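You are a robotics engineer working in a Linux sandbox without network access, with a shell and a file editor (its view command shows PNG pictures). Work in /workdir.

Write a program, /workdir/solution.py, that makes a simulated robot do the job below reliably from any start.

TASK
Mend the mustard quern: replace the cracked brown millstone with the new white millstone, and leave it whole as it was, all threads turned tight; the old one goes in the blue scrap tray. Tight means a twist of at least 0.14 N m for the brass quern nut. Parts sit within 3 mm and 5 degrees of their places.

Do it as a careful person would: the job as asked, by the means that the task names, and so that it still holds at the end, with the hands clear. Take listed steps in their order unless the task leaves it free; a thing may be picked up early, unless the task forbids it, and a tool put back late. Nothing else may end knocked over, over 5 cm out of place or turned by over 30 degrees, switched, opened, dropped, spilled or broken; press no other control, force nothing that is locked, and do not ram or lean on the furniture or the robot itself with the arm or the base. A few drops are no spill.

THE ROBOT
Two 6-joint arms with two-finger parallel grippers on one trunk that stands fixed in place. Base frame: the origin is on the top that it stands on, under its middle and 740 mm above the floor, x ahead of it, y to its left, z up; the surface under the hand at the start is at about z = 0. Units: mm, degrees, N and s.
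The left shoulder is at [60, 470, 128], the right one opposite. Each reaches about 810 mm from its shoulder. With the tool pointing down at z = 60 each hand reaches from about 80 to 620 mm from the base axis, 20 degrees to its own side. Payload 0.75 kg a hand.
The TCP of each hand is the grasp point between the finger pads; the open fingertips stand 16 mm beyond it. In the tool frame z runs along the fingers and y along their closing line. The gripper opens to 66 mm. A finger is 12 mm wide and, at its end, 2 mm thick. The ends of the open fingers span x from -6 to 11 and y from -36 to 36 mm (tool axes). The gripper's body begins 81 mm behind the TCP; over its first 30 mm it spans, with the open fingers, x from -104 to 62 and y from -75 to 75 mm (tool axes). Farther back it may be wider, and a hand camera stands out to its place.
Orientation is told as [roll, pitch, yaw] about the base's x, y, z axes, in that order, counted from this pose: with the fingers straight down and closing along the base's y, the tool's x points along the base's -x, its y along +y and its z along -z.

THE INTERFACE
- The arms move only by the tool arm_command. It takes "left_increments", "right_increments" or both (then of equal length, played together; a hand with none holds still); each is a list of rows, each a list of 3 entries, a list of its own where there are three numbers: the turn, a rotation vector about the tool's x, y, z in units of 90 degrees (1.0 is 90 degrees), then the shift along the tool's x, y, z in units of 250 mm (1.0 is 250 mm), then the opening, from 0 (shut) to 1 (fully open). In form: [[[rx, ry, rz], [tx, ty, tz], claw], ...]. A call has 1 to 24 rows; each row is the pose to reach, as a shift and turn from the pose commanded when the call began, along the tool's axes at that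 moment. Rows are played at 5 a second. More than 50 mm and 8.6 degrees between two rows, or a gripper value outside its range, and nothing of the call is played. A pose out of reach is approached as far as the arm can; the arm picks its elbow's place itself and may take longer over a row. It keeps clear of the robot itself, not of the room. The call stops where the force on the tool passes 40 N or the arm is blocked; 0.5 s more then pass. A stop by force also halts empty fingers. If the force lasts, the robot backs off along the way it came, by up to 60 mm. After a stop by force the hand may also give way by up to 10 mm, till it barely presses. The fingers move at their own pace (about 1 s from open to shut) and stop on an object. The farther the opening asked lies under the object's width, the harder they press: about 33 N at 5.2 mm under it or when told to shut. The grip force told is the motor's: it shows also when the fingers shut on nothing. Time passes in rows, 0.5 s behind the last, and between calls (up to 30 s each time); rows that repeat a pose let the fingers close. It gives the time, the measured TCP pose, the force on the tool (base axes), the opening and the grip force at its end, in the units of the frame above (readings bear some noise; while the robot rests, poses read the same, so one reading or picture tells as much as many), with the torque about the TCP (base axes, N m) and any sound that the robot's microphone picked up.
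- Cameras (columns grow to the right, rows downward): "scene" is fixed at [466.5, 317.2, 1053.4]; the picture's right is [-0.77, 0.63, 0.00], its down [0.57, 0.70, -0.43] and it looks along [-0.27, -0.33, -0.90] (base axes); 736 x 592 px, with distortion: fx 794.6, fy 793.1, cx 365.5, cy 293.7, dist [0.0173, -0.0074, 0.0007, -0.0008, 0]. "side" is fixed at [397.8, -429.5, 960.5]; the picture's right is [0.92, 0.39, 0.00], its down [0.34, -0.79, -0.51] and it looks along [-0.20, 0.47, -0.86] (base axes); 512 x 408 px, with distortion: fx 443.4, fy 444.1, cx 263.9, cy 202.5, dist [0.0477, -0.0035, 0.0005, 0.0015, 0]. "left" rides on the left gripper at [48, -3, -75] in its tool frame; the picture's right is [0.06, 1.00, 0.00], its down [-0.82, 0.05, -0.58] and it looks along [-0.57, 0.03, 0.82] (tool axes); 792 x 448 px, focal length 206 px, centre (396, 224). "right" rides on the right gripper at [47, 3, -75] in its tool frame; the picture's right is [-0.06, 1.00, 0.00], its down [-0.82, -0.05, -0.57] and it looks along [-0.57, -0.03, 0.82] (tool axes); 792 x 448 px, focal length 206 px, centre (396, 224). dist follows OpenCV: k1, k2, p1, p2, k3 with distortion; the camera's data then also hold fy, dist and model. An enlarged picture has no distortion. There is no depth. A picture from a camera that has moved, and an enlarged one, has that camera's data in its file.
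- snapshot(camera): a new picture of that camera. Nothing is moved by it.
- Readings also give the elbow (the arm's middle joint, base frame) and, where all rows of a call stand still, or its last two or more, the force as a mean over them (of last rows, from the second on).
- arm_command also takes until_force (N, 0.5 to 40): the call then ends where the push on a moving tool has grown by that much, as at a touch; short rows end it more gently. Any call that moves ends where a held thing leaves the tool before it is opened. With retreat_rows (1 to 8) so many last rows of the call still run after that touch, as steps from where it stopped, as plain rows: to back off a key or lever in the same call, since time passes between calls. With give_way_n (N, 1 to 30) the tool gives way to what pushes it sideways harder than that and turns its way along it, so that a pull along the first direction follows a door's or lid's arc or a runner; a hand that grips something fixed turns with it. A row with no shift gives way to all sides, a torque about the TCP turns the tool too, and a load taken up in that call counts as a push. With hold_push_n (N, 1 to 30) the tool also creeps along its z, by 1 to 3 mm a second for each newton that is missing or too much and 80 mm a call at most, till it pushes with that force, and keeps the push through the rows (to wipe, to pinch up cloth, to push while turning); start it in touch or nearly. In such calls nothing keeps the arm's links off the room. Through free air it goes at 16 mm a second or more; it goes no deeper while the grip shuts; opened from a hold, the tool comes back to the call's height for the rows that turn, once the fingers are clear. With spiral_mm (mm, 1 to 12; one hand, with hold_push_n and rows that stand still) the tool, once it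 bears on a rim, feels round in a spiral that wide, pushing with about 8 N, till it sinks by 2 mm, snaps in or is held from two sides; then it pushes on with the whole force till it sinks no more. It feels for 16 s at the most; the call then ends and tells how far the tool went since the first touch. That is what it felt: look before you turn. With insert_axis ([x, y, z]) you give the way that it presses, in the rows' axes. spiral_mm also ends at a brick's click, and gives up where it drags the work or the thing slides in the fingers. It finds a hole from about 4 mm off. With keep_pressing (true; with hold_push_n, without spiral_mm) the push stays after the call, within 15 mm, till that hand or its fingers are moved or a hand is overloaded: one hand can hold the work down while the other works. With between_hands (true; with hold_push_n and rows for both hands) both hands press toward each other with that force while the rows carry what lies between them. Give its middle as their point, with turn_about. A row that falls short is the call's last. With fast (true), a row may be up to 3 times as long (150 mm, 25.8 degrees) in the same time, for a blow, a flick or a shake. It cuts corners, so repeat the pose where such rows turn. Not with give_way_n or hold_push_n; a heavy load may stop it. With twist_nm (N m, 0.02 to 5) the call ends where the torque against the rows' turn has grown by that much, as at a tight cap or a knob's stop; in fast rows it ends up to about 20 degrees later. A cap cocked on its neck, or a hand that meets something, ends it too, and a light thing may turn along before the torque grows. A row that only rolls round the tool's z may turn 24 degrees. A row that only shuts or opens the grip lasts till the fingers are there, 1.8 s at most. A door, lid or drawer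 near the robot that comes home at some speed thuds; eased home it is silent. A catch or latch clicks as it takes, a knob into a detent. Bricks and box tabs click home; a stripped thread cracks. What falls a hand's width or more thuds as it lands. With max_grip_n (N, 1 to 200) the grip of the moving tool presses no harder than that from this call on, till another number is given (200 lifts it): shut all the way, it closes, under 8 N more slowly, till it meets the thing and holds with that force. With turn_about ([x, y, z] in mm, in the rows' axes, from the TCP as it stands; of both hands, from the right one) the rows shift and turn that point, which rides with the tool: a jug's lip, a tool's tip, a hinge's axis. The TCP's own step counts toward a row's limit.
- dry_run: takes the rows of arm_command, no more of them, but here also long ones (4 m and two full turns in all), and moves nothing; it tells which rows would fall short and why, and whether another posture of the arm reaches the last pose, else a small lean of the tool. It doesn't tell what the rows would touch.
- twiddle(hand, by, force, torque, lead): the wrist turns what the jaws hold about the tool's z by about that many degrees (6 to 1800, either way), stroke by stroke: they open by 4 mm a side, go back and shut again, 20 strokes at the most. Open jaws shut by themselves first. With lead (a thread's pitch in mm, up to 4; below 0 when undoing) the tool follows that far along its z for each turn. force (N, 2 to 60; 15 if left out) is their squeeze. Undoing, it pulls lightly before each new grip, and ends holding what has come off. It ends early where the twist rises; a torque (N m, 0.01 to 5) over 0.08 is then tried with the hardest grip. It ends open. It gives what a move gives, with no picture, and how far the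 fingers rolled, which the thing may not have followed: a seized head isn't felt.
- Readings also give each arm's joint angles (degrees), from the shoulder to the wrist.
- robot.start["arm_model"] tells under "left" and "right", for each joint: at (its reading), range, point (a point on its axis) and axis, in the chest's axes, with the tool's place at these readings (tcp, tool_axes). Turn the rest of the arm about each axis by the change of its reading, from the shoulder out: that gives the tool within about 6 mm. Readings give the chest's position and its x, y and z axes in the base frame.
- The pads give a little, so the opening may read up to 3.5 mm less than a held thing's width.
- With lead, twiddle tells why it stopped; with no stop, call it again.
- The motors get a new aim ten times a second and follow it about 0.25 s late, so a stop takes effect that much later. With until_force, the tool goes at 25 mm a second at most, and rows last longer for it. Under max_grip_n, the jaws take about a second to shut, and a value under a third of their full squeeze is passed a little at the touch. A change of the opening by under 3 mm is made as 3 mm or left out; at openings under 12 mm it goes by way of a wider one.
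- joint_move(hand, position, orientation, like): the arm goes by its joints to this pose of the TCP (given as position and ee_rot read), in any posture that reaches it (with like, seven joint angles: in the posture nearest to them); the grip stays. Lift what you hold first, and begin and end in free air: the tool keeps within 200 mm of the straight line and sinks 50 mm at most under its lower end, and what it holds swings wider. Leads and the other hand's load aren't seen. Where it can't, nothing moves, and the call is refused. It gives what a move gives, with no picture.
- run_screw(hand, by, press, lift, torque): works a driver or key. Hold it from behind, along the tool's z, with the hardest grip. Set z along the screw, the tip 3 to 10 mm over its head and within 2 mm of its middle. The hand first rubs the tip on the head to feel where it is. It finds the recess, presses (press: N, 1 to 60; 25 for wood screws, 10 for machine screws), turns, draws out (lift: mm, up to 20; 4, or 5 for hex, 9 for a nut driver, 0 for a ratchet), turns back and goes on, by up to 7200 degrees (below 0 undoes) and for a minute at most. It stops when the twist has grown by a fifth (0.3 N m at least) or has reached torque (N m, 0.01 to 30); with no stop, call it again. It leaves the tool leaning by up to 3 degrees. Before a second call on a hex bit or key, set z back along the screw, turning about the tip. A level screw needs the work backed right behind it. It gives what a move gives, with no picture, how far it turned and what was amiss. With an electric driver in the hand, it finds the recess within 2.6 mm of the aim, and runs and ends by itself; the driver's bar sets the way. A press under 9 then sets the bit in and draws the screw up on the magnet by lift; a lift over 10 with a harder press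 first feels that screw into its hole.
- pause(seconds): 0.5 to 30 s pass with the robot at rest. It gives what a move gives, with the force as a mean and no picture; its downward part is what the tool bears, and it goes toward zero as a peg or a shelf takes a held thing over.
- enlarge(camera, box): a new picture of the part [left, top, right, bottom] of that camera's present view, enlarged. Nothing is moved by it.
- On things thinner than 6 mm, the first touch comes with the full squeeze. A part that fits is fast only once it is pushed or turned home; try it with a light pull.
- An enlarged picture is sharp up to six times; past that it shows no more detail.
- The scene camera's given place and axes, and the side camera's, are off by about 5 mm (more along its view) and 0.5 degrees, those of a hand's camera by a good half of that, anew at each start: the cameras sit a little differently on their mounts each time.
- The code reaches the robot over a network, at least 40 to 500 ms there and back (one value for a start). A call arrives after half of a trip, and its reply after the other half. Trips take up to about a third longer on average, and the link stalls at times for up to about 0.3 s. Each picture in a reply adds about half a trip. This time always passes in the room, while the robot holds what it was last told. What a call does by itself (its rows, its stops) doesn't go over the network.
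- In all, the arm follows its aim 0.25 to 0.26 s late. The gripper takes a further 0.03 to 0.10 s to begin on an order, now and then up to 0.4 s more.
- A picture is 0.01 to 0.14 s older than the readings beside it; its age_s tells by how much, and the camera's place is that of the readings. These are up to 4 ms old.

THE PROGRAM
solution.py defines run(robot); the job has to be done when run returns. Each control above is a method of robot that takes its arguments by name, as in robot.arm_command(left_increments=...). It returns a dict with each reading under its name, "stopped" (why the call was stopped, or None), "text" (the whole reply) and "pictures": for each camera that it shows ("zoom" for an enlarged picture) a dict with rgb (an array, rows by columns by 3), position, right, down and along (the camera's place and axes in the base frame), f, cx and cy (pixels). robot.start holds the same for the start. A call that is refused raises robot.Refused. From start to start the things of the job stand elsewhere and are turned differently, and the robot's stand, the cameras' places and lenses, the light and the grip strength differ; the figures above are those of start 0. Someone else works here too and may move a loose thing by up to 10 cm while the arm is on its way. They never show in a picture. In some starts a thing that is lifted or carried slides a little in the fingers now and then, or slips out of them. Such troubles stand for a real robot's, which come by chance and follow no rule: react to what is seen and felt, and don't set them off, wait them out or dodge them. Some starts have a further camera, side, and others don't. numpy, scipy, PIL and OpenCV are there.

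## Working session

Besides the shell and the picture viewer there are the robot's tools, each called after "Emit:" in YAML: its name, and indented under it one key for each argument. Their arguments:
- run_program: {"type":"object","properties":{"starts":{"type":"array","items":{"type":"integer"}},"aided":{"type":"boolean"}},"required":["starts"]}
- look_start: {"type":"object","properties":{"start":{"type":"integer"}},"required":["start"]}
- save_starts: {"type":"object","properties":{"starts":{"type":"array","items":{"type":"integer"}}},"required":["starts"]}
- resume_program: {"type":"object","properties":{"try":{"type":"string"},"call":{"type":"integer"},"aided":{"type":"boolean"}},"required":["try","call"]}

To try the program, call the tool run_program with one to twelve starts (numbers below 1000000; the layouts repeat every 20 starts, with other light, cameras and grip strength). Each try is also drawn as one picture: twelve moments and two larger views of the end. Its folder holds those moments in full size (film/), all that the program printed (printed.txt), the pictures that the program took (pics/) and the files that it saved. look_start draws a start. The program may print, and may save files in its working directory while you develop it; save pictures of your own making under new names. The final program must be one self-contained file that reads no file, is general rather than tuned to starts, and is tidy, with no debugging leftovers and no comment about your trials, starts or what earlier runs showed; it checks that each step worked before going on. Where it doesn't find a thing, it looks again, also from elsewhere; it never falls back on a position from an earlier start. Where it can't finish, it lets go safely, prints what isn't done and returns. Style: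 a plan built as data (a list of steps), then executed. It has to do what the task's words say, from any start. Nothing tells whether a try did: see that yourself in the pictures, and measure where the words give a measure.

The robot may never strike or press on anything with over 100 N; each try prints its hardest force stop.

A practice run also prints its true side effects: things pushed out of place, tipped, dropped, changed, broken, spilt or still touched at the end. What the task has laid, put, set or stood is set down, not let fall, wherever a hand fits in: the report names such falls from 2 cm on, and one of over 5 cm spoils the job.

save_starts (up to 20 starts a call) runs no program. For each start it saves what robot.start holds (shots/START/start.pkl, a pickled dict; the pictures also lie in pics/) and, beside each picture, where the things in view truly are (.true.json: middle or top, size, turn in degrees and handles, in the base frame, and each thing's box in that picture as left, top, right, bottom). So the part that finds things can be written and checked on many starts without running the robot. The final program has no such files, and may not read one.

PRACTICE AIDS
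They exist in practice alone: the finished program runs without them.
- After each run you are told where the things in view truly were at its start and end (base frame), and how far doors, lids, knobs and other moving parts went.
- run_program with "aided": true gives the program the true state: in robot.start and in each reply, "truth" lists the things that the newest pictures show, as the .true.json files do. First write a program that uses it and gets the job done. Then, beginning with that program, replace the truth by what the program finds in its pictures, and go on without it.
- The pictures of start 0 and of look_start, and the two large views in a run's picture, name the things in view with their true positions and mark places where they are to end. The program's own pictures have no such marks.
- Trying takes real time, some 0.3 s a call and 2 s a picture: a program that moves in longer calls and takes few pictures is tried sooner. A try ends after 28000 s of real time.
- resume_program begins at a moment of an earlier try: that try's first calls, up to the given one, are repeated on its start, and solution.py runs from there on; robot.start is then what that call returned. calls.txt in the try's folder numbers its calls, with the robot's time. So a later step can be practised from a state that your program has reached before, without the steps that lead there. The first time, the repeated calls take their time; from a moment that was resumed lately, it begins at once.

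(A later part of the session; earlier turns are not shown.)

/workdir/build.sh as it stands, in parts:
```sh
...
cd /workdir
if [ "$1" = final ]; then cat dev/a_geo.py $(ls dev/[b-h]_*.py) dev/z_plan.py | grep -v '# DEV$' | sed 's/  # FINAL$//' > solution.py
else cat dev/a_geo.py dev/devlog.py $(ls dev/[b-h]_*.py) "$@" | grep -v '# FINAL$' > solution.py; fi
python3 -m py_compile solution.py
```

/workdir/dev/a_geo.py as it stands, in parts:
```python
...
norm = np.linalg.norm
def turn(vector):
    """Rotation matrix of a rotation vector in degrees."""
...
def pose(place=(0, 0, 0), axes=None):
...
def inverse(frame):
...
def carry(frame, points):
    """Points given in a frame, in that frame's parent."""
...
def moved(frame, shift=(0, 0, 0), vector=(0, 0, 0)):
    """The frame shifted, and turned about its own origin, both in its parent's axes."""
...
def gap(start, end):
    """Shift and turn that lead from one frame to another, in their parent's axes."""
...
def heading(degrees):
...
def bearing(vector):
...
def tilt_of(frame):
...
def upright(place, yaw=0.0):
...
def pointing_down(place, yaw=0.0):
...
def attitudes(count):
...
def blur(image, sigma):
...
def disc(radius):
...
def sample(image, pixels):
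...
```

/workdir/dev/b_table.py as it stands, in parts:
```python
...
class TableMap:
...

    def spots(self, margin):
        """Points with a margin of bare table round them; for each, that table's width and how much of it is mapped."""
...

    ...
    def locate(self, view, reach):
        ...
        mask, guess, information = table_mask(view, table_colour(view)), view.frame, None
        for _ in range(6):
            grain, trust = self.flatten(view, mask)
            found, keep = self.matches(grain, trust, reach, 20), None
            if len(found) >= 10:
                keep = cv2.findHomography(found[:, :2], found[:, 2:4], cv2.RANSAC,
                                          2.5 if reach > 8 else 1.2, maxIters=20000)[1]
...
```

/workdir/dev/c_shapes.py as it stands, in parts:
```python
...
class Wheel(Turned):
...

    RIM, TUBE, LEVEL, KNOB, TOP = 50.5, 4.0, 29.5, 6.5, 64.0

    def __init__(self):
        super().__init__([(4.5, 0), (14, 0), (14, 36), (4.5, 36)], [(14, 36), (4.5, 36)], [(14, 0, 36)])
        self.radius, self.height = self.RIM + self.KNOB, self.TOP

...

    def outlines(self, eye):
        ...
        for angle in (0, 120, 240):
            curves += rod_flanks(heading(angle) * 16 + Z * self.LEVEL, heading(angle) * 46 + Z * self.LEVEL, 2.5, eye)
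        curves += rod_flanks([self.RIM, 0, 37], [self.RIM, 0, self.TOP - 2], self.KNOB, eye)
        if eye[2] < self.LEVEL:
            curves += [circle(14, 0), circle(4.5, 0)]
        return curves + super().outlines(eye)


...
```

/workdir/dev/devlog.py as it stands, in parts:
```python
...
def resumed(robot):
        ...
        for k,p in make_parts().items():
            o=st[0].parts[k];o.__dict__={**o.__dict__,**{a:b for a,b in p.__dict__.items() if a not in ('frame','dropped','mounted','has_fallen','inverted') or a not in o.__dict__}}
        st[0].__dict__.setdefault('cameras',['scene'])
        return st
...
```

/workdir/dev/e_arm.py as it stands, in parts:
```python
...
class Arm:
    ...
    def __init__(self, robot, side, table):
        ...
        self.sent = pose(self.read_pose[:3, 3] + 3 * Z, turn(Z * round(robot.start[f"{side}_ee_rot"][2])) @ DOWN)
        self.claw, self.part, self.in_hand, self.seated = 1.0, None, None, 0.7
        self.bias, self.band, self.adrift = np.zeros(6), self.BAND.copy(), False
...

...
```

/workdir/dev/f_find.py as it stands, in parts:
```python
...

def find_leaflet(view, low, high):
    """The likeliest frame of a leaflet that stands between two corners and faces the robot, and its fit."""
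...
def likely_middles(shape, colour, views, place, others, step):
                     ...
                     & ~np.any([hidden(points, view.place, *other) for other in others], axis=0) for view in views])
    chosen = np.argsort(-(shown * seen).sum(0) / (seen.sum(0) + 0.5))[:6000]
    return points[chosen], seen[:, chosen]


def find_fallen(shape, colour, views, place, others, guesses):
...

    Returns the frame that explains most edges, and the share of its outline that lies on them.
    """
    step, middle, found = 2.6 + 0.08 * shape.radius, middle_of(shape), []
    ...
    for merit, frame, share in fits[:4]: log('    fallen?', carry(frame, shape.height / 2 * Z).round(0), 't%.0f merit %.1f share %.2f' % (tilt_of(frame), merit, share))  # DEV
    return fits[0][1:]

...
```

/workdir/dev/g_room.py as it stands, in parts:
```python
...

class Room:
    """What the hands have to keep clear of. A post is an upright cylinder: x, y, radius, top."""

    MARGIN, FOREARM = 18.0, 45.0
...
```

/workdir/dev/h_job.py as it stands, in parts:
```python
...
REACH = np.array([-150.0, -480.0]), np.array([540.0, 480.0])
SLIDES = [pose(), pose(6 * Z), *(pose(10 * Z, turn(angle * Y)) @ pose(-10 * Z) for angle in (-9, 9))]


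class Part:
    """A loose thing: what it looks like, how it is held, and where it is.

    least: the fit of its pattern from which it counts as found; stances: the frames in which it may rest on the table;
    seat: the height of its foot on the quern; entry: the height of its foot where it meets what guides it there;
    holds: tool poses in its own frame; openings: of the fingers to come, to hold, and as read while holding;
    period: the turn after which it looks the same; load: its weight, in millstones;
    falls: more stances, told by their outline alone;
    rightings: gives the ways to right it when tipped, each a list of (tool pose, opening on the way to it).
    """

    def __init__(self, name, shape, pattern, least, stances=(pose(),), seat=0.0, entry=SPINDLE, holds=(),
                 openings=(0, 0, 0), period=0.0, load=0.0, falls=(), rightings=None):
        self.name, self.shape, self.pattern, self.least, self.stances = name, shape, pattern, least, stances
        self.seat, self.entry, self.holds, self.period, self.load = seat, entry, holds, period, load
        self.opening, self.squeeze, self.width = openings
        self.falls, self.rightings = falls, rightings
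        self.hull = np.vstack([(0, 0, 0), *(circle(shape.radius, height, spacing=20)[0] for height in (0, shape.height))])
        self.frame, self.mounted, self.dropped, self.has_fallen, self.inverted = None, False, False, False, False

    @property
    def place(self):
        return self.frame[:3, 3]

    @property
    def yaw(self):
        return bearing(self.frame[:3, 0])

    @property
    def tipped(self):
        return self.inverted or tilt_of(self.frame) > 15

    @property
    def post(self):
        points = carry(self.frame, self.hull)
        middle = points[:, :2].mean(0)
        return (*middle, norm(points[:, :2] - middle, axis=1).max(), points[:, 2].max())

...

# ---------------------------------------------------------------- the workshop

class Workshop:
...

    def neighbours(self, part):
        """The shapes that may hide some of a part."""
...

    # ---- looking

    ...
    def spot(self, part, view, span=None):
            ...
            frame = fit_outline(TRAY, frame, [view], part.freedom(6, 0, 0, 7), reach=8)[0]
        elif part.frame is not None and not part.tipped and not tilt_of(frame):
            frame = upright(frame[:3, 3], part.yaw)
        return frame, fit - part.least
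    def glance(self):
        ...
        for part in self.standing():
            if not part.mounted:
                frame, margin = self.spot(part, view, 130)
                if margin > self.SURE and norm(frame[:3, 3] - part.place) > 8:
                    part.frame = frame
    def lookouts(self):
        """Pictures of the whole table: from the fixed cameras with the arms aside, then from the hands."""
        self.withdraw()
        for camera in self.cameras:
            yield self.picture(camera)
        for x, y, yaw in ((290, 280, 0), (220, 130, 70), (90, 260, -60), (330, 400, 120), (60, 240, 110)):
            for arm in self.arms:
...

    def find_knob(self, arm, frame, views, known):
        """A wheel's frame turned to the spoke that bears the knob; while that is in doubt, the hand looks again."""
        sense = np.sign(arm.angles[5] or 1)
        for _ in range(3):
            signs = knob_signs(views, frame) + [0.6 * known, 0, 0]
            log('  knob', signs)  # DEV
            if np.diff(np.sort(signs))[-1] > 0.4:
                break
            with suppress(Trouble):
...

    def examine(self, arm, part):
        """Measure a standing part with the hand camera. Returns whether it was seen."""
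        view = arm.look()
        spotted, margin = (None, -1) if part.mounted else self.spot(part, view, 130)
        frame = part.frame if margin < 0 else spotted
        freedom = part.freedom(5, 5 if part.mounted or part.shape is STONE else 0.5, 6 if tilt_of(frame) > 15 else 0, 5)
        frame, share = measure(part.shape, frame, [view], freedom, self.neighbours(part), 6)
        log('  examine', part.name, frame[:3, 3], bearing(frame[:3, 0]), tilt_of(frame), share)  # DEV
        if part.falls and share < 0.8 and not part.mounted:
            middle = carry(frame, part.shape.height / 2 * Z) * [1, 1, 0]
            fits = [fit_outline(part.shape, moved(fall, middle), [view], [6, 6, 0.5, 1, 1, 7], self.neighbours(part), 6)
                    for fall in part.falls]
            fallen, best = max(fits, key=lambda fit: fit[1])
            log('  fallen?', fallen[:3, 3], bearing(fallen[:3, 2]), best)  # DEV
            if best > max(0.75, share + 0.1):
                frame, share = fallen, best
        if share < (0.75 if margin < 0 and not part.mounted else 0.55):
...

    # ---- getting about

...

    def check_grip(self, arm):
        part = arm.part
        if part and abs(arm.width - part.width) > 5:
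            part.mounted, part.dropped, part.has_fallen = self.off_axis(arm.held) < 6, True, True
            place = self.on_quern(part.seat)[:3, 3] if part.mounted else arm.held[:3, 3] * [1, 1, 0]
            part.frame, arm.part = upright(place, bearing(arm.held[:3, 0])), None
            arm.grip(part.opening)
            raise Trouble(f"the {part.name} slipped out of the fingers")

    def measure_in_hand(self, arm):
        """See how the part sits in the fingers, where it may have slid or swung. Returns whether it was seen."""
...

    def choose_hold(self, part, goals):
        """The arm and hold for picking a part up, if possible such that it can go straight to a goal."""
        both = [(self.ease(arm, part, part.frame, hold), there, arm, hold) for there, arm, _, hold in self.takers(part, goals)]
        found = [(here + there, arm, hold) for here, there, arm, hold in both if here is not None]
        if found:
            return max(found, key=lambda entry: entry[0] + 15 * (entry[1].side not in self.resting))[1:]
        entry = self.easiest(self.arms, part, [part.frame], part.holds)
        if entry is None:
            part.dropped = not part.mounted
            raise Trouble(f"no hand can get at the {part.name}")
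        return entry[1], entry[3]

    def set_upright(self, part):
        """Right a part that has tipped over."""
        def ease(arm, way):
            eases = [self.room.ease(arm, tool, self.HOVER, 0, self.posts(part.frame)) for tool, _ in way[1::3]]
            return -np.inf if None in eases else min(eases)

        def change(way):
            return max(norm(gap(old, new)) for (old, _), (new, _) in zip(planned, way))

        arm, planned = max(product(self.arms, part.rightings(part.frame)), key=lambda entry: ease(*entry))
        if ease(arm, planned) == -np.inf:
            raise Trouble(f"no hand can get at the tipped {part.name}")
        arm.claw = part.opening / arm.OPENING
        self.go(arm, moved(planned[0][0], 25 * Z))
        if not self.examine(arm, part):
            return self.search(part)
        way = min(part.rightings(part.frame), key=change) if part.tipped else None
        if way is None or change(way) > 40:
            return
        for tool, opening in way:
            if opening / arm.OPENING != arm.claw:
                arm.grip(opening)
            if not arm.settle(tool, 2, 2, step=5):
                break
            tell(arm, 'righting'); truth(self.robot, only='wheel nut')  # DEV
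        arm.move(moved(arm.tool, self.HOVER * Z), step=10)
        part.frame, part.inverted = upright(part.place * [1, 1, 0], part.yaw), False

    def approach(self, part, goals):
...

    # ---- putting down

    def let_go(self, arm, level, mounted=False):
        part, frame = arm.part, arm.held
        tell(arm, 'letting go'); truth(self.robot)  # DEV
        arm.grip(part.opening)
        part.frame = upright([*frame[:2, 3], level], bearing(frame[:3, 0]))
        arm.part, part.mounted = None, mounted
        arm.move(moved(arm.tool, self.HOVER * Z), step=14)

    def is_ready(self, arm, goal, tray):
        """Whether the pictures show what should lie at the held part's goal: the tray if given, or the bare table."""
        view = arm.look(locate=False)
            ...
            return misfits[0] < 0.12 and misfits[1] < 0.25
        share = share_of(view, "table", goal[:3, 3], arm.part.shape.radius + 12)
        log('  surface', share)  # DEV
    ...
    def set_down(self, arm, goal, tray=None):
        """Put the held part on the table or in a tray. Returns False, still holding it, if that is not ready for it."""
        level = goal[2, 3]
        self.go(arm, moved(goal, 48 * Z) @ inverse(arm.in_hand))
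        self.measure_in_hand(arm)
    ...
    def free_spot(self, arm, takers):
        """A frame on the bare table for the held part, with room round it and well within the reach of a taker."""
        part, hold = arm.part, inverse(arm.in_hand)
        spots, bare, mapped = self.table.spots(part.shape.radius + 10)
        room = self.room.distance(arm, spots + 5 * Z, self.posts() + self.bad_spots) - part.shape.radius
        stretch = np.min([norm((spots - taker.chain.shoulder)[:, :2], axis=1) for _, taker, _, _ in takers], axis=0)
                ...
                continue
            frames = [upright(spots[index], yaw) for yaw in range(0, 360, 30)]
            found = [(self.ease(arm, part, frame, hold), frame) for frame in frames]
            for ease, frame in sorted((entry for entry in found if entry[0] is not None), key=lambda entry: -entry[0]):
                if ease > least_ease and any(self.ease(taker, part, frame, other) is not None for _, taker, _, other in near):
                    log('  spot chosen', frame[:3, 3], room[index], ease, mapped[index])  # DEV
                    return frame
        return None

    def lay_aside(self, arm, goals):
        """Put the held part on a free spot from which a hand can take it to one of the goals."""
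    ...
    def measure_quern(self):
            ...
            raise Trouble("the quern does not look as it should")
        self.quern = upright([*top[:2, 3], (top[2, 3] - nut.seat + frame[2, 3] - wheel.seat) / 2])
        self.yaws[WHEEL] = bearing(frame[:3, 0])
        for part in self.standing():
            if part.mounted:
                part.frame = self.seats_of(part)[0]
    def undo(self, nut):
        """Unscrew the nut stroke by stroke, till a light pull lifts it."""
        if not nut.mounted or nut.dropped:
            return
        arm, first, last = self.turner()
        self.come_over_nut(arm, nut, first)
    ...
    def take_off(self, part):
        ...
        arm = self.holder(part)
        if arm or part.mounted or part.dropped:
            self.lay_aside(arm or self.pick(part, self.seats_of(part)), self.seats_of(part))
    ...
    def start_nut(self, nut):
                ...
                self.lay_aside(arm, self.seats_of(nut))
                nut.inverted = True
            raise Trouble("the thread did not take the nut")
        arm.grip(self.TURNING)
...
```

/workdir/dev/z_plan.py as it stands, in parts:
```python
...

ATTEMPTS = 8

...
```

```bash
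cd /workdir; cat > /tmp/e.py <<'EOF'
exec(open('/workdir/dev/edit.py').read())
sub('c_shapes.py','RIM, TUBE, LEVEL, KNOB, TOP = 50.5, 4.0, 29.5, 6.5, 64.0','RIM, TUBE, LEVEL, KNOB, TOP = 50.1, 3.75, 30.0, 7.0, 64.0')
sub('c_shapes.py','[(4.5, 0), (14, 0), (14, 36), (4.5, 36)], [(14, 36), (4.5, 36)], [(14, 0, 36)]','[(4.5, 0), (15, 0), (15, 36), (4.5, 36)], [(15, 36), (4.5, 36)], [(15, 0, 36)]')
sub('c_shapes.py','heading(angle) * 16 + Z * self.LEVEL, heading(angle) * 46 + Z * self.LEVEL, 2.5, eye)','heading(angle) * 16 + Z * self.LEVEL, heading(angle) * 46 + Z * self.LEVEL, 2.75, eye)')
sub('c_shapes.py','circle(14, 0), circle(4.5, 0)','circle(15, 0), circle(4.5, 0)')
sub('c_shapes.py','rod_flanks([self.RIM, 0, 37], [self.RIM, 0, self.TOP - 2], self.KNOB, eye)','rod_flanks([self.RIM + 0.7, 0, 37], [self.RIM + 0.7, 0, self.TOP - 2], self.KNOB, eye)')
sub('f_find.py','''    chosen = np.argsort(-(shown * seen).sum(0) / (seen.sum(0) + 0.5))[:6000]
''','''    chosen = np.argsort(-(shown * seen).sum(0) / (seen.sum(0) + 0.5))[:min(6000, (seen.sum(0) > 1).sum())]
''')
sub('f_find.py','''def find_leaflet(''','''def find_trace(view, colour, radius, table, low, high):
    """Where between two corners a colour covers most of a table that was bare; None if it is nowhere."""
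    values, points, _ = plan_view(view, colour_maps(view)[colour], 15, low, high, 4.0)
    values = blur(values * table.was_bare(points), 0.15 * radius)
    return points.reshape(-1, 3)[values.argmax()] if values.max() > 0.1 else None


def find_leaflet(''')
sub('b_table.py','''    def spots(self''','''    def was_bare(self, points):
        return sample(cv2.dilate(self.bare, disc(10)), (points[..., :2] - self.LOW)[..., ::-1]) > 0

    def spots(self''')

cut('h_job.py','SLIDES = ','# ---------------------------------------------------------------- the workshop','''SLIDES = [pose(), pose(6 * Z), *(pose(10 * Z, turn(angle * Y)) @ pose(-10 * Z) for angle in (-9, 9))]
ATTITUDES = np.array(attitudes(900))


class Part:
    """A loose thing: what it looks like, how it is held, and where it is.

    least: the fit of its pattern from which it counts as found; stances: the frames in which it stands on the table;
    seat: the height of its foot on the quern; entry: the height of its foot where it meets what guides it there;
    holds: tool poses in its own frame; openings: of the fingers to come, to hold, and as read while holding;
    pinches: more (hold, width) for when it lies askew; period: the turn after which it looks the same;
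    load: its weight, in millstones.
    """

    def __init__(self, name, shape, pattern, least, stances=(pose(),), seat=0.0, entry=SPINDLE, holds=(),
                 openings=(0, 0, 0), pinches=(), period=0.0, load=0.0):
        self.name, self.shape, self.pattern, self.least, self.stances = name, shape, pattern, least, stances
        self.seat, self.entry, self.holds, self.pinches, self.period, self.load = seat, entry, holds, pinches, period, load
        self.opening, self.squeeze, self.width = openings
        self.colour = pattern[0][0]
        self.hull = np.vstack([(0, 0, 0), *(circle(shape.radius, height, spacing=20)[0] for height in (0, shape.height))])
        self.frame = None
        self.mounted = self.askew = self.lost = self.has_fallen = False

    @property
    def place(self):
        return self.frame[:3, 3]

    @property
    def yaw(self):
        return bearing(self.frame[:3, 0])

    @property
    def post(self):
        if self.lost:
            return (*self.place[:2], self.shape.radius + 40, SPINDLE + self.shape.radius)
        points = carry(self.frame, self.hull)
        middle = points[:, :2].mean(0)
        return (*middle, norm(points[:, :2] - middle, axis=1).max(), points[:, 2].max())

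    def freedom(self, shift, rise, tilt, yaw):
        return [shift, shift, shift, 4, 4, 4] if self.askew else [shift, shift, rise, tilt, tilt, yaw if self.period or tilt else 0]

    def gape(self, width):
        """The fingers' opening on their way to a grip of some width."""
        return self.opening + width - self.width

    def over(self, hold, height):
        """The tool's pose on its way to a hold: from above or, if the part lies askew, along the fingers."""
        tool = self.frame @ hold
        return moved(tool, height * (-tool[:3, 2] if self.askew else Z))

    def stance_for(self, hold, width):
        """The most upright frame on the table for the part in a hold, and how much is wrong with that."""
        ups, body = ATTITUDES[:, 2, :3], filling(self.shape)
        foot = (ups @ body[::1 + len(body) // 3000].T).min(1)
        rise = np.maximum(0, foot + 2 - (ups @ carry(hold, hand_points(self.gape(width), 0, 5)).T).min(1))
        faults = np.degrees(np.arccos(ups[:, 2].clip(-1, 1))) + 3 * rise + 200 * (rise > 10) + 200 * (ups @ hold[:3, 2] > -0.4)
        best = faults.argmin()
        middle = carry(ATTITUDES[best], middle_of(self.shape))
        return moved(ATTITUDES[best], [*-middle[:2], rise[best] - foot[best]]), faults[best]


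def holds_from_above(height, yaws=range(0, 360, 15), offset=0.0, lean=0.0):
    """Tool poses round a part's axis, which passes the offset along the tool's x; a lean adds to the reach."""
    return [pointing_down(Z * height, yaw) @ pose(axes=turn(-lean * Y)) @ pose(-offset * X) for yaw in yaws]


def pinches_about(frames, depths, width):
    """(hold, width) from every side, for fingers that shut along the y axes of some frames."""
    return [(frame @ pose(axes=turn(lean * Y)) @ pose([-3, 0, -depth]), width)
            for frame, lean, depth in product(frames, range(0, 360, 15), depths)]


def make_parts():
    """The nut, the wheel and the stones are gripped by their hubs, the cover from inside its neck."""
    def across(height, spacing):
        return [upright(height * Z, yaw) for yaw in range(0, 360, spacing)]

    def faces(height):
        return [pose(height * Z, turn(angle * X)) for angle in (-90, 90)]

    spokes = [upright(5 * heading(spoke) + 26 * Z, spoke + flip) for spoke in (0, 120, 240) for flip in (0, 180)]
    stone = dict(seat=48, openings=(48, 0, 27), period=60, load=1,
                 holds=holds_from_above(44.5, offset=2.5) + holds_from_above(46.5, offset=-0.7, lean=25),
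                 pinches=pinches_about(across(34, 30), [11], 27) + pinches_about(faces(13), [42], 24))
    return {
        "nut": Part("brass nut", NUT, NUT_PATTERN, 0.5, seat=126, holds=holds_from_above(18.5), openings=(40, 0, 26),
                    pinches=pinches_about(across(7, 15), [11, 13], 26) + pinches_about(faces(7), [17, 21], 12), load=0.1),
        "wheel": Part("hand wheel", WHEEL, WHEEL_PATTERN, 0.35, seat=90, holds=holds_from_above(35, (60, 180, 300), -2),
                      openings=(44, 0, 27.5), pinches=pinches_about(spokes + across(10, 30), [11], 27.5), period=360, load=0.3),
        "cover": Part("cover", COVER, COVER_PATTERN, 0.55, seat=35, entry=74, holds=holds_from_above(72, offset=2.5),
                      openings=(15, 66, 24.5), load=0.35),
        "old stone": Part("cracked millstone", STONE, BROWN_PATTERN, 0.55, **stone),
        "new stone": Part("white millstone", STONE, WHITE_PATTERN, 0.55, **stone),
        "tray": Part("scrap tray", TRAY, TRAY_PATTERN, 0.45, [upright((0, 0, 0), yaw) for yaw in range(0, 180, 12)],
                     period=180),
    }


''')
sub('g_room.py','''

class Room:''','''

def hand_points(opening, stroke, margin):
    """Points that fill the fingers with their stroke, and the hand behind them, grown by a margin."""
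    body = HAND[HAND[:, 2] < -45]
    return np.vstack([Fingers(opening).filling(stroke), body + margin * unit(body * [1, 1, 0])])


class Room:''')
cut('h_job.py','    def neighbours(','    # ---- looking','''    def neighbours(self, part, place=None):
        """The shapes round a part, or round another place where it may be."""
        place = part.place if place is None else place
        near = [other for other in self.standing(part) if norm((other.place - place)[:2]) < 130 + other.shape.radius]
        return [(other.shape, other.frame) for other in near if not other.lost] + [(BASE, self.quern)]

''')
sub('h_job.py','''        elif part.frame is not None and not part.tipped and not tilt_of(frame):
''','''        elif part.frame is not None:
''')
sub('h_job.py','''            if not part.mounted:
                frame, margin = self.spot(part, view, 130)
''','''            if not (part.mounted or part.askew or part.lost):
                frame, margin = self.spot(part, view, 130)
''')
sub('h_job.py','''        self.withdraw()
        for camera in self.cameras:
            yield''','''        for camera in self.cameras:
            self.withdraw()
            yield''')
sub('h_job.py','''    def find_knob(''','''    def views_of(self, place):
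        """Pictures of a place from the scene camera and, from several sides, from the hands."""
        self.withdraw()
        self.glance()
        pixels = self.scene.project(place * [1, 1, 0] + block((-130, 130), (-130, 130), (0, 150)))
        low, high = np.clip([pixels.min(0), pixels.max(0)], 0, self.scene.size).astype(int)
        views = [self.picture(box=[*low.tolist(), *high.tolist()])] if (high - low).min() > 80 else []
        level = 190 + 45 * (norm(place[:2] - self.quern[:2, 3]) < 150)
        for arm in sorted(self.arms, key=lambda arm: norm(place - arm.chain.shoulder)):
            inward, arm.claw = unit((arm.chain.shoulder - place) * [1, 1, 0]), 1.0
            for yaw in bearing(-inward) + np.array([-120, -40, 40, 120]):
                tools = [pointing_down(place * [1, 1, 0] + back * inward + (level - sink) * Z, yaw)
                         for back, sink in ((0, 0), (0, 20), (50, 20), (-50, 0), (100, 20))]
                tools = [tool for tool in tools if self.room.ease(arm, tool, 10, 0, self.posts(tool)) is not None]
                with suppress(Trouble, IndexError):
                    self.go(arm, tools[0])
                    views.append(arm.look())
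            if len(views) > 3:
                break
        return views

    def lies_at(self, part, place):
        """Whether a lost part lies at a place, in whatever way. A nut looks the same from both ends."""
        views = self.views_of(place)
        if len(views) < 2:
            return False
        guess = self.seats_of(part)[0] if norm(place[:2] - self.quern[:2, 3]) < 60 else upright(place * [1, 1, 0])
        frame, merit = find_fallen(part.shape, part.colour, views, place, self.neighbours(part, place), [guess])
        if merit < 4:
            return False
        if part.shape is NUT and frame[:3, 2] @ part.frame[:3, 2] < 0:
            frame = frame @ TURNED_OVER
        level = tilt_of(frame) < 6
        part.mounted = level and self.off_axis(frame) < 4 and self.height_of(frame) < part.seat + 12
        part.askew, part.lost = not (part.mounted or level and frame[2, 3] < TRAY.FLOOR + 3), False
        part.frame = frame if part.askew else upright(frame[:3, 3], bearing(frame[:3, 0]))
        log('  lies', part.name, frame[:3, 3], tilt_of(frame), 'mounted', part.mounted, 'askew', part.askew); truth(self.robot, True)  # DEV
        return True

    def hunt(self, part):
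        """Find a lost part: where its colour shows on the table, where it was last, on the quern or in the tray."""
        part.lost, part.mounted, tried = True, False, []
        for view in self.lookouts():
            for shape, frame in [(BASE, self.quern), *((other.shape, other.frame) for other in self.standing(part))]:
                view.hide(carry(frame, filling(shape)))
            trace = find_trace(view, part.colour, part.shape.radius, self.table, *REACH)
            log('  trace', trace)  # DEV
            for place in (trace, part.place, self.on_quern(part.seat)[:3, 3], self.parts["tray"].place):
                if place is not None and all(norm((place - other)[:2]) > 70 for other in tried):
                    tried.append(place)
                    if self.lies_at(part, place):
                        return
        raise Trouble(f"the {part.name} is nowhere to be seen")

    def find_knob(''')
cut('h_job.py','    def examine(','    # ---- getting about','''    def examine(self, arm, part):
        """Measure a standing part with the hand camera. Returns whether it was seen."""
        view, before, others = arm.look(), part.frame, self.neighbours(part)
        spotted, margin = (None, -1) if part.mounted or part.askew else self.spot(part, view, 130)
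        freedom = part.freedom(5, 5 if part.mounted or part.shape is STONE else 0.5, 0, 5)
        frame, share = (fit_outline if part.askew else measure)(part.shape, before if margin < 0 else spotted, [view], freedom, others, 6)
        log('  examine', part.name, frame[:3, 3], bearing(frame[:3, 0]), tilt_of(frame), share)  # DEV
        if share < (0.7 if margin < 0 and not part.mounted else 0.55):
            return False
        shift, vector = gap(before, frame)
        part.frame = frame
        if part.shape is WHEEL and not part.askew:
            part.frame = self.find_knob(arm, frame, [view], norm(shift) < 8 and norm(vector) < 20)
        return True

''')
cut('h_job.py','    def check_grip(','    def measure_in_hand(','''    def check_grip(self, arm):
        part = arm.part
        if part and abs(arm.width - arm.span) > 5:
            part.frame, arm.part = upright(arm.held[:3, 3], bearing(arm.held[:3, 0])), None
            part.lost = part.has_fallen = True
            arm.grip(part.gape(arm.span))
            raise Trouble(f"the {part.name} slipped out of the fingers")

''')
cut('h_job.py','    def choose_hold(','    # ---- putting down','''    def choose_hold(self, part, goals):
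        """The arm, hold and width for picking a part up, if possible such that it can go straight to a goal."""
        both = [(self.ease(arm, part, part.frame, hold), there, arm, hold) for there, arm, _, hold in self.takers(part, goals)]
        found = [(here + there + 15 * (arm.side not in self.resting), arm, hold) for here, there, arm, hold in both if here is not None]
        found = found or [entry[:2] + entry[3:] for entry in [self.easiest(self.arms, part, [part.frame], part.holds)] if entry]
        if not found:
            part.askew = not part.mounted
            return self.choose_pinch(part)
        return (*max(found, key=lambda entry: entry[0])[1:], part.width)

    def choose_pinch(self, part):
        """The arm, hold and width for a part that lies askew: with room for the fingers, and so that it can be righted."""
        clutter, found = Clutter(self.neighbours(part)), []
        posts = [post for post in self.posts() if norm(part.place[:2] - post[:2]) > post[2] + part.shape.radius + 30]
        for number, (hold, width) in enumerate([(hold, part.width) for hold in part.holds] + list(part.pinches)):
            tool, back = part.over(hold, 0), part.over(hold, self.HOVER)
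            if tilt_of(tool) < 125 or (number >= len(part.holds)
                                       and part.shape.contains(carry(hold, hand_points(width + 6, 0, 3))).any()):
                continue
            hand = hand_points(part.gape(width), 4, 5)
            room = min(clutter.distance(carry(frame, hand), 4).min() for frame in (tool, moved(tool, 12 * Z), back, moved(back, 25 * Z)))
            if room > 0.5:
                merit = 6 * min(room, 4) - 0.5 * part.stance_for(hold, width)[1] + 2 * (hold[:3, 3] - middle_of(part.shape)) @ hold[:3, 2]
                found.append((merit, hold, width))
        choices = []
        for (merit, hold, width), arm in product(sorted(found, key=lambda entry: -entry[0])[:150], self.arms):
            eases = [self.room.ease(arm, part.over(hold, height), 25, part.load, posts) for height in (0, self.HOVER)]
            if None not in eases:
                choices.append((merit + 0.4 * min(eases), arm, hold, width))
        if not choices:
            part.lost = True
            raise Trouble(f"no hand can get at the {part.name}")
        best = max(choices, key=lambda entry: entry[0]); log('  pinch', len(found), len(choices), best[0], best[1].side, 'w', best[3], 'lean %.0f' % (180 - tilt_of(part.frame @ best[2])), 'rel %.0f' % (180 - tilt_of(best[2])), 'stance %.0f' % tilt_of(part.stance_for(*best[2:])[0]), 'room', clutter.distance(carry(part.frame @ best[2], hand_points(part.gape(best[3]), 4, 5)), 10).min())  # DEV
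        return max(choices, key=lambda entry: entry[0])[1:]

    def approach(self, part, goals):
        """Bring an open hand over a part, following it if it has been moved. Returns the arm, the hold and its width."""
        for _ in range(6):
            if part.lost:
                self.hunt(part)
            arm, hold, width = self.choose_pinch(part) if part.askew else self.choose_hold(part, goals)
            arm.claw = part.gape(width) / arm.OPENING
            self.go(arm, part.over(hold, self.HOVER))
            part.lost = not self.examine(arm, part)
            if not part.askew:
                hold = min(part.holds, key=lambda hold: norm(gap(arm.tool, part.frame @ hold)[1]))
            shift, vector = gap(arm.tool, part.over(hold, self.HOVER))
            if not part.lost and norm(shift) < 25 and norm(vector) < 12 and arm.calibration.sightings > 2:
                return arm, hold, width
        raise Trouble(f"the hand did not get to the {part.name}")

    def reach_for(self, arm, part, hold):
        """Bring the open fingers round a part, and see that it is still there."""
        for height, tolerance, step in ((20, 1.5, 16), (0, 1.0, 6)):
            before = part.frame
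            if not arm.settle(part.over(hold, height), tolerance, 2, step=step):
                raise Trouble(f"the hand met something at the {part.name}")
            frame, share = fit_outline(part.shape, before, [arm.look(height > 0)], part.freedom(2, 0.5, 0, 3),
                                       self.neighbours(part))
            log('  reach', part.name, frame[:3, 3], share)  # DEV
            if share > 0.55 and norm(gap(before, frame)[0]) < 3.5:
                part.frame = frame
            elif height or not part.askew:
                raise Trouble(f"the {part.name} has been moved")

    def lift(self, arm, part):
        """Lift the part that the fingers have shut on till it is free."""
        arm.part, arm.in_hand, arm.span = part, inverse(arm.tool) @ part.frame, arm.width
        rise, part.mounted = self.rise_from(part.frame) if part.mounted else 30, False
        lifted = arm.move(moved(arm.tool, rise * Z), step=14)
        self.check_grip(arm)
        if not lifted or not (self.measure_in_hand(arm) or part.askew):
            raise Trouble(f"the {part.name} did not come up as it should")

    def pick(self, part, goals):
        arm, hold, width = self.approach(part, goals)
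        self.reach_for(arm, part, hold)
        arm.grip(part.squeeze)
        tell(arm, 'gripped'); truth(self.robot)  # DEV
        if abs(arm.width - width) > 4:
            arm.grip(part.gape(width))
            arm.move(part.over(hold, self.HOVER), step=14)
            part.lost = True
            raise Trouble(f"the fingers missed the {part.name}")
        self.lift(arm, part)
        return arm

''')
cut('h_job.py','    def let_go(','    def is_ready(','''    def let_go(self, arm, level, mounted=False):
        """Open the fingers and draw them back. A part that is let go askew will settle in a way of its own."""
        part, frame = arm.part, arm.held
        tell(arm, 'letting go'); truth(self.robot)  # DEV
        arm.grip(part.gape(arm.span))
        part.frame = frame if part.askew else upright([*frame[:2, 3], level], bearing(frame[:3, 0]))
        arm.part, part.mounted, part.lost = None, mounted, part.askew
        arm.move(moved(arm.tool, -(part.shape.radius + 30) * arm.tool[:3, 2] if part.askew else self.HOVER * Z), step=14)

''')
sub('h_job.py','share_of(view, "table", goal[:3, 3], ','share_of(view, "table", goal[:3, 3] * [1, 1, 0], ')
sub('h_job.py','''        level = goal[2, 3]
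''','''        level = TRAY.FLOOR if tray else 0.0
''')
sub('h_job.py','''        part, hold = arm.part, inverse(arm.in_hand)
        spots, bare''','''        part, hold = arm.part, inverse(arm.in_hand)
        stance = part.stance_for(hold, arm.span)[0] if part.askew else pose()
        spots, bare''')
cut('h_job.py','''            frames = [upright(spots[index], yaw)''','''        return None

    def lay_aside''','''            frames = [upright(spots[index], yaw) for yaw in range(0, 360, 30)]
            found = [(self.ease(arm, part, frame @ stance, hold), frame) for frame in frames]
            for ease, frame in sorted((entry for entry in found if entry[0] is not None), key=lambda entry: -entry[0]):
                if (ease > least_ease - 30 * part.askew
                        and any(self.ease(taker, part, frame, other) is not None for _, taker, _, other in near)):
                    log('  spot chosen', frame[:3, 3], room[index], ease, mapped[index], tilt_of(stance))  # DEV
                    return frame @ stance
''')
sub('h_job.py','''        if not self.examine(arm, part):
            self.search(part)

    def bring''','''        if part.lost or not self.examine(arm, part):
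            self.hunt(part)

    def bring''')
sub('h_job.py','''        for _ in range(3):
            arm = self.holder(part) or self.pick(part, goals)
            entry = self.easiest([arm], part, goals, [inverse(arm.in_hand)])
            if entry:
''','''        for _ in range(6):
            arm = self.holder(part) or self.pick(part, goals)
            entry = self.easiest([arm], part, goals, [inverse(arm.in_hand)])
            if entry and not part.askew:
''')
sub('h_job.py','''        self.quern = upright([*top[:2, 3], (top[2, 3] - nut.seat + frame[2, 3] - wheel.seat) / 2])
        self.yaws[WHEEL] = bearing(frame[:3, 0])
''','''        self.yaws[WHEEL] = bearing(frame[:3, 0])
        self.quern = upright([*top[:2, 3], (top[2, 3] - nut.seat + frame[2, 3] - wheel.seat) / 2], self.yaws[WHEEL])
''')
sub('h_job.py','''        if not nut.mounted or nut.dropped:
            return
''','''        if nut.lost:
            self.hunt(nut)
        if not nut.mounted:
            return
''')
sub('h_job.py','if arm or part.mounted or part.dropped:','if arm or part.mounted or part.lost or part.askew:')
sub('h_job.py','''                nut.inverted = True
''','''                nut.frame, nut.askew = nut.frame @ TURNED_OVER, True
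''')
sub('h_job.py','ATTITUDES = np.array(attitudes(900))\n','ATTITUDES = np.array(attitudes(900))\nTURNED_OVER = pose(NUT.height * Z, turn(180 * X))\n')
sub('e_arm.py','self.claw, self.part, self.in_hand, self.seated = 1.0, None, None, 0.7','self.claw, self.part, self.in_hand, self.span, self.seated = 1.0, None, None, 0.0, 0.7')
sub('f_find.py','''    Returns the frame that explains most edges, and the share of its outline that lies on them.
''','''    Returns the frame that explains most edges, and its merit, which grows with their share and number.
''')
sub('f_find.py','    return fits[0][1:]','    return fits[0][1], fits[0][0]')
sub('z_plan.py','ATTEMPTS = 8','ATTEMPTS = 10')
sub('devlog.py',"if a not in ('frame','dropped','mounted','has_fallen','inverted') or a not in o.__dict__}}","if a not in ('frame','lost','askew','mounted','has_fallen') or a not in o.__dict__}}\n            if o.__dict__.pop('dropped',0): o.lost=True")
sub('devlog.py',"        st[0].__dict__.setdefault('cameras',['scene'])","""        upgrade(st[0])""")
open('/workdir/dev/devlog.py','a').write('''def upgrade(shop):
    shop.__dict__.setdefault('bad_spots',[])
    if not hasattr(shop.table,'bare'): shop.table.bare=shop.table.weight.copy()
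    if WHEEL in shop.yaws: shop.quern=upright(shop.quern[:3,3],shop.yaws[WHEEL])
    for a in shop.arms: a.__dict__.setdefault('span',a.part.width if a.part else 0)
def freshen(shop):
    for k,p in make_parts().items():
        o=shop.parts[k];o.__dict__={**o.__dict__,**{a:b for a,b in p.__dict__.items() if a not in ('frame','lost','askew','mounted','has_fallen') or a not in o.__dict__}}
    upgrade(shop)
''')
EOF
python3 /tmp/e.py; grep -n "dropped\|tipped\|inverted" dev/[a-h]_*.py dev/z_plan.py; ./build.sh dev/z_plan.py
cat > /tmp/t2.py <<'EOF'
exec(open('/workdir/dev/env.py').read())
import re
for a in sys.argv[2:]:
    d=R+a; n=len(glob.glob(d+'/view*.pkl'))
    shop,_=load_state(d+'/state_seen.pkl',None); freshen(shop)
    part=shop.parts[sys.argv[1]]; views=[load_view(d,n-k) for k in (3,2,1,0)]
    shop.views_of=lambda p:views; truth=lambda *a,**k:0
    key={'nut':'NUT','wheel':'WHL','cover':'COV','old stone':'OLD'}[sys.argv[1]]
    print(a,re.findall(key+' [^|]*',[l for l in open(d+'/log.txt') if 'TRUTH' in l][-1]),'Q',shop.quern[:3,3])
    part.lost=True
    if shop.lies_at(part,shop.on_quern(100)[:3,3]):
        t=time.time()
        try: arm,hold,w=shop.choose_pinch(part)
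        except Trouble as e: print(e); continue
        print('  t %.1f'%(time.time()-t)); t=time.time()
        arm.part,arm.in_hand,arm.span=part,inverse(hold),w
        shop.free_spot(arm,shop.takers(part,shop.seats_of(part))); print('  t %.1f'%(time.time()-t))
EOF
(python3 /tmp/t2.py wheel 038_start{123,132}; python3 /tmp/t2.py "old stone" 041_start145; python3 /tmp/t2.py cover 041_start142 ) > /tmp/o1 2>&1 & python3 /tmp/t2.py nut 037_start{100,107,108,112,119,109} 2>&1 | grep -v "fallen"; wait; cat /tmp/o1 | cut -c1-150
```

```text
037_start100 ['NUT 201,-48,124 y-106 t96 '] Q [196.7  -70.26  -1.53]
  lies brass nut [209.71 -44.95 122.62] 84.22 mounted False askew True
  pinch 9 5 -24.47 right w 12 lean 13 rel 90 stance 43 room 4.83
  t 0.5
  spot chosen [ 360. -160.    0.] 67.84 8.49 1.0 43.05
  t 0.4
037_start107 ['NUT 157,35,122 y124 t61 '] Q [128.48  25.57   1.75]
  lies brass nut [147.65  28.22 119.62] 61.94 mounted False askew True
no hand can get at the brass nut
037_start108 ['NUT 175,50,118 y-46 t180 '] Q [166.04  23.69  -0.72]
  lies brass nut [173.13  53.99 110.92] 1.62 mounted False askew True
no hand can get at the brass nut
037_start112 ['NUT 170,5,123 y-81 t102 '] Q [187.95  36.09   1.79]
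  lies brass nut [182.99  13.96 122.94] 81.86 mounted False askew True
  pinch 4 4 -43.52 right w 12 lean 43 rel 90 stance 42 room 2.32
  t 0.6
  spot chosen [ 320. -420.    0.] 146.25 16.08 0.9805 42.29
  t 0.3
037_start119 ['NUT 265,44,122 y-119 t64 '] Q [271.85  29.49   1.38]
  lies brass nut [270.69  48.08 119.64] 63.98 mounted False askew True
no hand can get at the brass nut
037_start109 ['NUT 131,-53,12 y36 t156 '] Q [224.12 -34.71   0.61]
  lies brass nut [139.32 -57.68   4.72] 18.24 mounted False askew True
  pinch 7 2 -25.61 right w 26 lean 31 rel 15 stance 0 room 1.21
  t 0.9
  spot chosen [140. 140.   0.] 62.78 2.23 1.0 0.0
  t 0.2
038_start123 ['WHL 154,30,140 y-87 t32 '] Q [155.77  17.52  -1.56]
    fallen? [142.  28. 139.] t34 merit 7.9 share 0.75
    fallen? [142.  28. 139.] t34 merit 7.7 share 0.75
    fallen? [141.  30. 134.] t149 merit -1.5 share 0.51
    fallen? [141.  29. 135.] t158 merit -3.5 share 0.46
  lies hand wheel [127.74  38.34 112.67] 33.66 mounted False askew True
  pinch 15 17 40.32 left w 27.5 lean 7 rel 30 stance 0 room 3.74
  t 0.8
  spot chosen [360. 260.   0.] 71.38 20.5 1.0 0.0
  t 0.1
038_start132 ['WHL 181,68,130 y6 t66 '] Q [177.94  39.85   1.47]
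    fallen? [176.  79. 130.] t66 merit 10.0 share 0.82
    fallen? [175.  75. 128.] t114 merit 4.4 share 0.67
    fallen? [155.  91.  44.] t79 merit -1.0 share 0.51
    fallen? [176.  83. 122.] t64 merit -1.2 share 0.52
  lies hand wheel [166.66  51.32 116.72] 65.53 mounted False askew True
  pinch 11 11 8.15 left w 27.5 lean 54 rel 15 stance 0 room 6.46
  t 0.4
  spot chosen [  0. 240.   0.] 54.32 27.69 0.9571 0.0
  t 0.4
041_start145 [] Q [131.75 -26.42  -0.87]
    fallen? [166. -17.  97.] t90 merit 11.3 share 0.92
    fallen? [166. -17.  97.] t90 merit 11.3 share 0.92
    fallen? [133. -26.  46.] t172 merit -1.1 share 0.51
    fallen? [136. -25.  26.] t167 merit -1.4 share 0.47
  lies cracked millstone [145.78 -22.45  96.63] 90.1 mounted False askew True
  pinch 28 25 -0.71 right w 27 lean 17 rel 75 stance 9 room 86.85
  t 0.7
  spot chosen [-100. -320.    0.] 70.52 -3.74 1.0 9.37
  t 0.3
041_start142 [] Q [222.57  64.32   0.6 ]
    fallen? [261. 181.  55.] t21 merit 14.5 share 0.96
    fallen? [261. 181.  55.] t21 merit 14.5 share 0.96
    fallen? [272. 186.  27.] t158 merit 9.2 share 0.94
    fallen? [260. 182.  57.] t22 merit 4.9 share 0.69
  lies cover [273.59 187.22  19.8 ] 21.28 mounted False askew True
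  pinch 24 21 -46.37 left w 24.5 lean 21 rel 0 stance 0 room 67.87
  t 0.5
  spot chosen [320. 460.   0.] 64.72 43.82 1.0 0.0
  t 0.1
```

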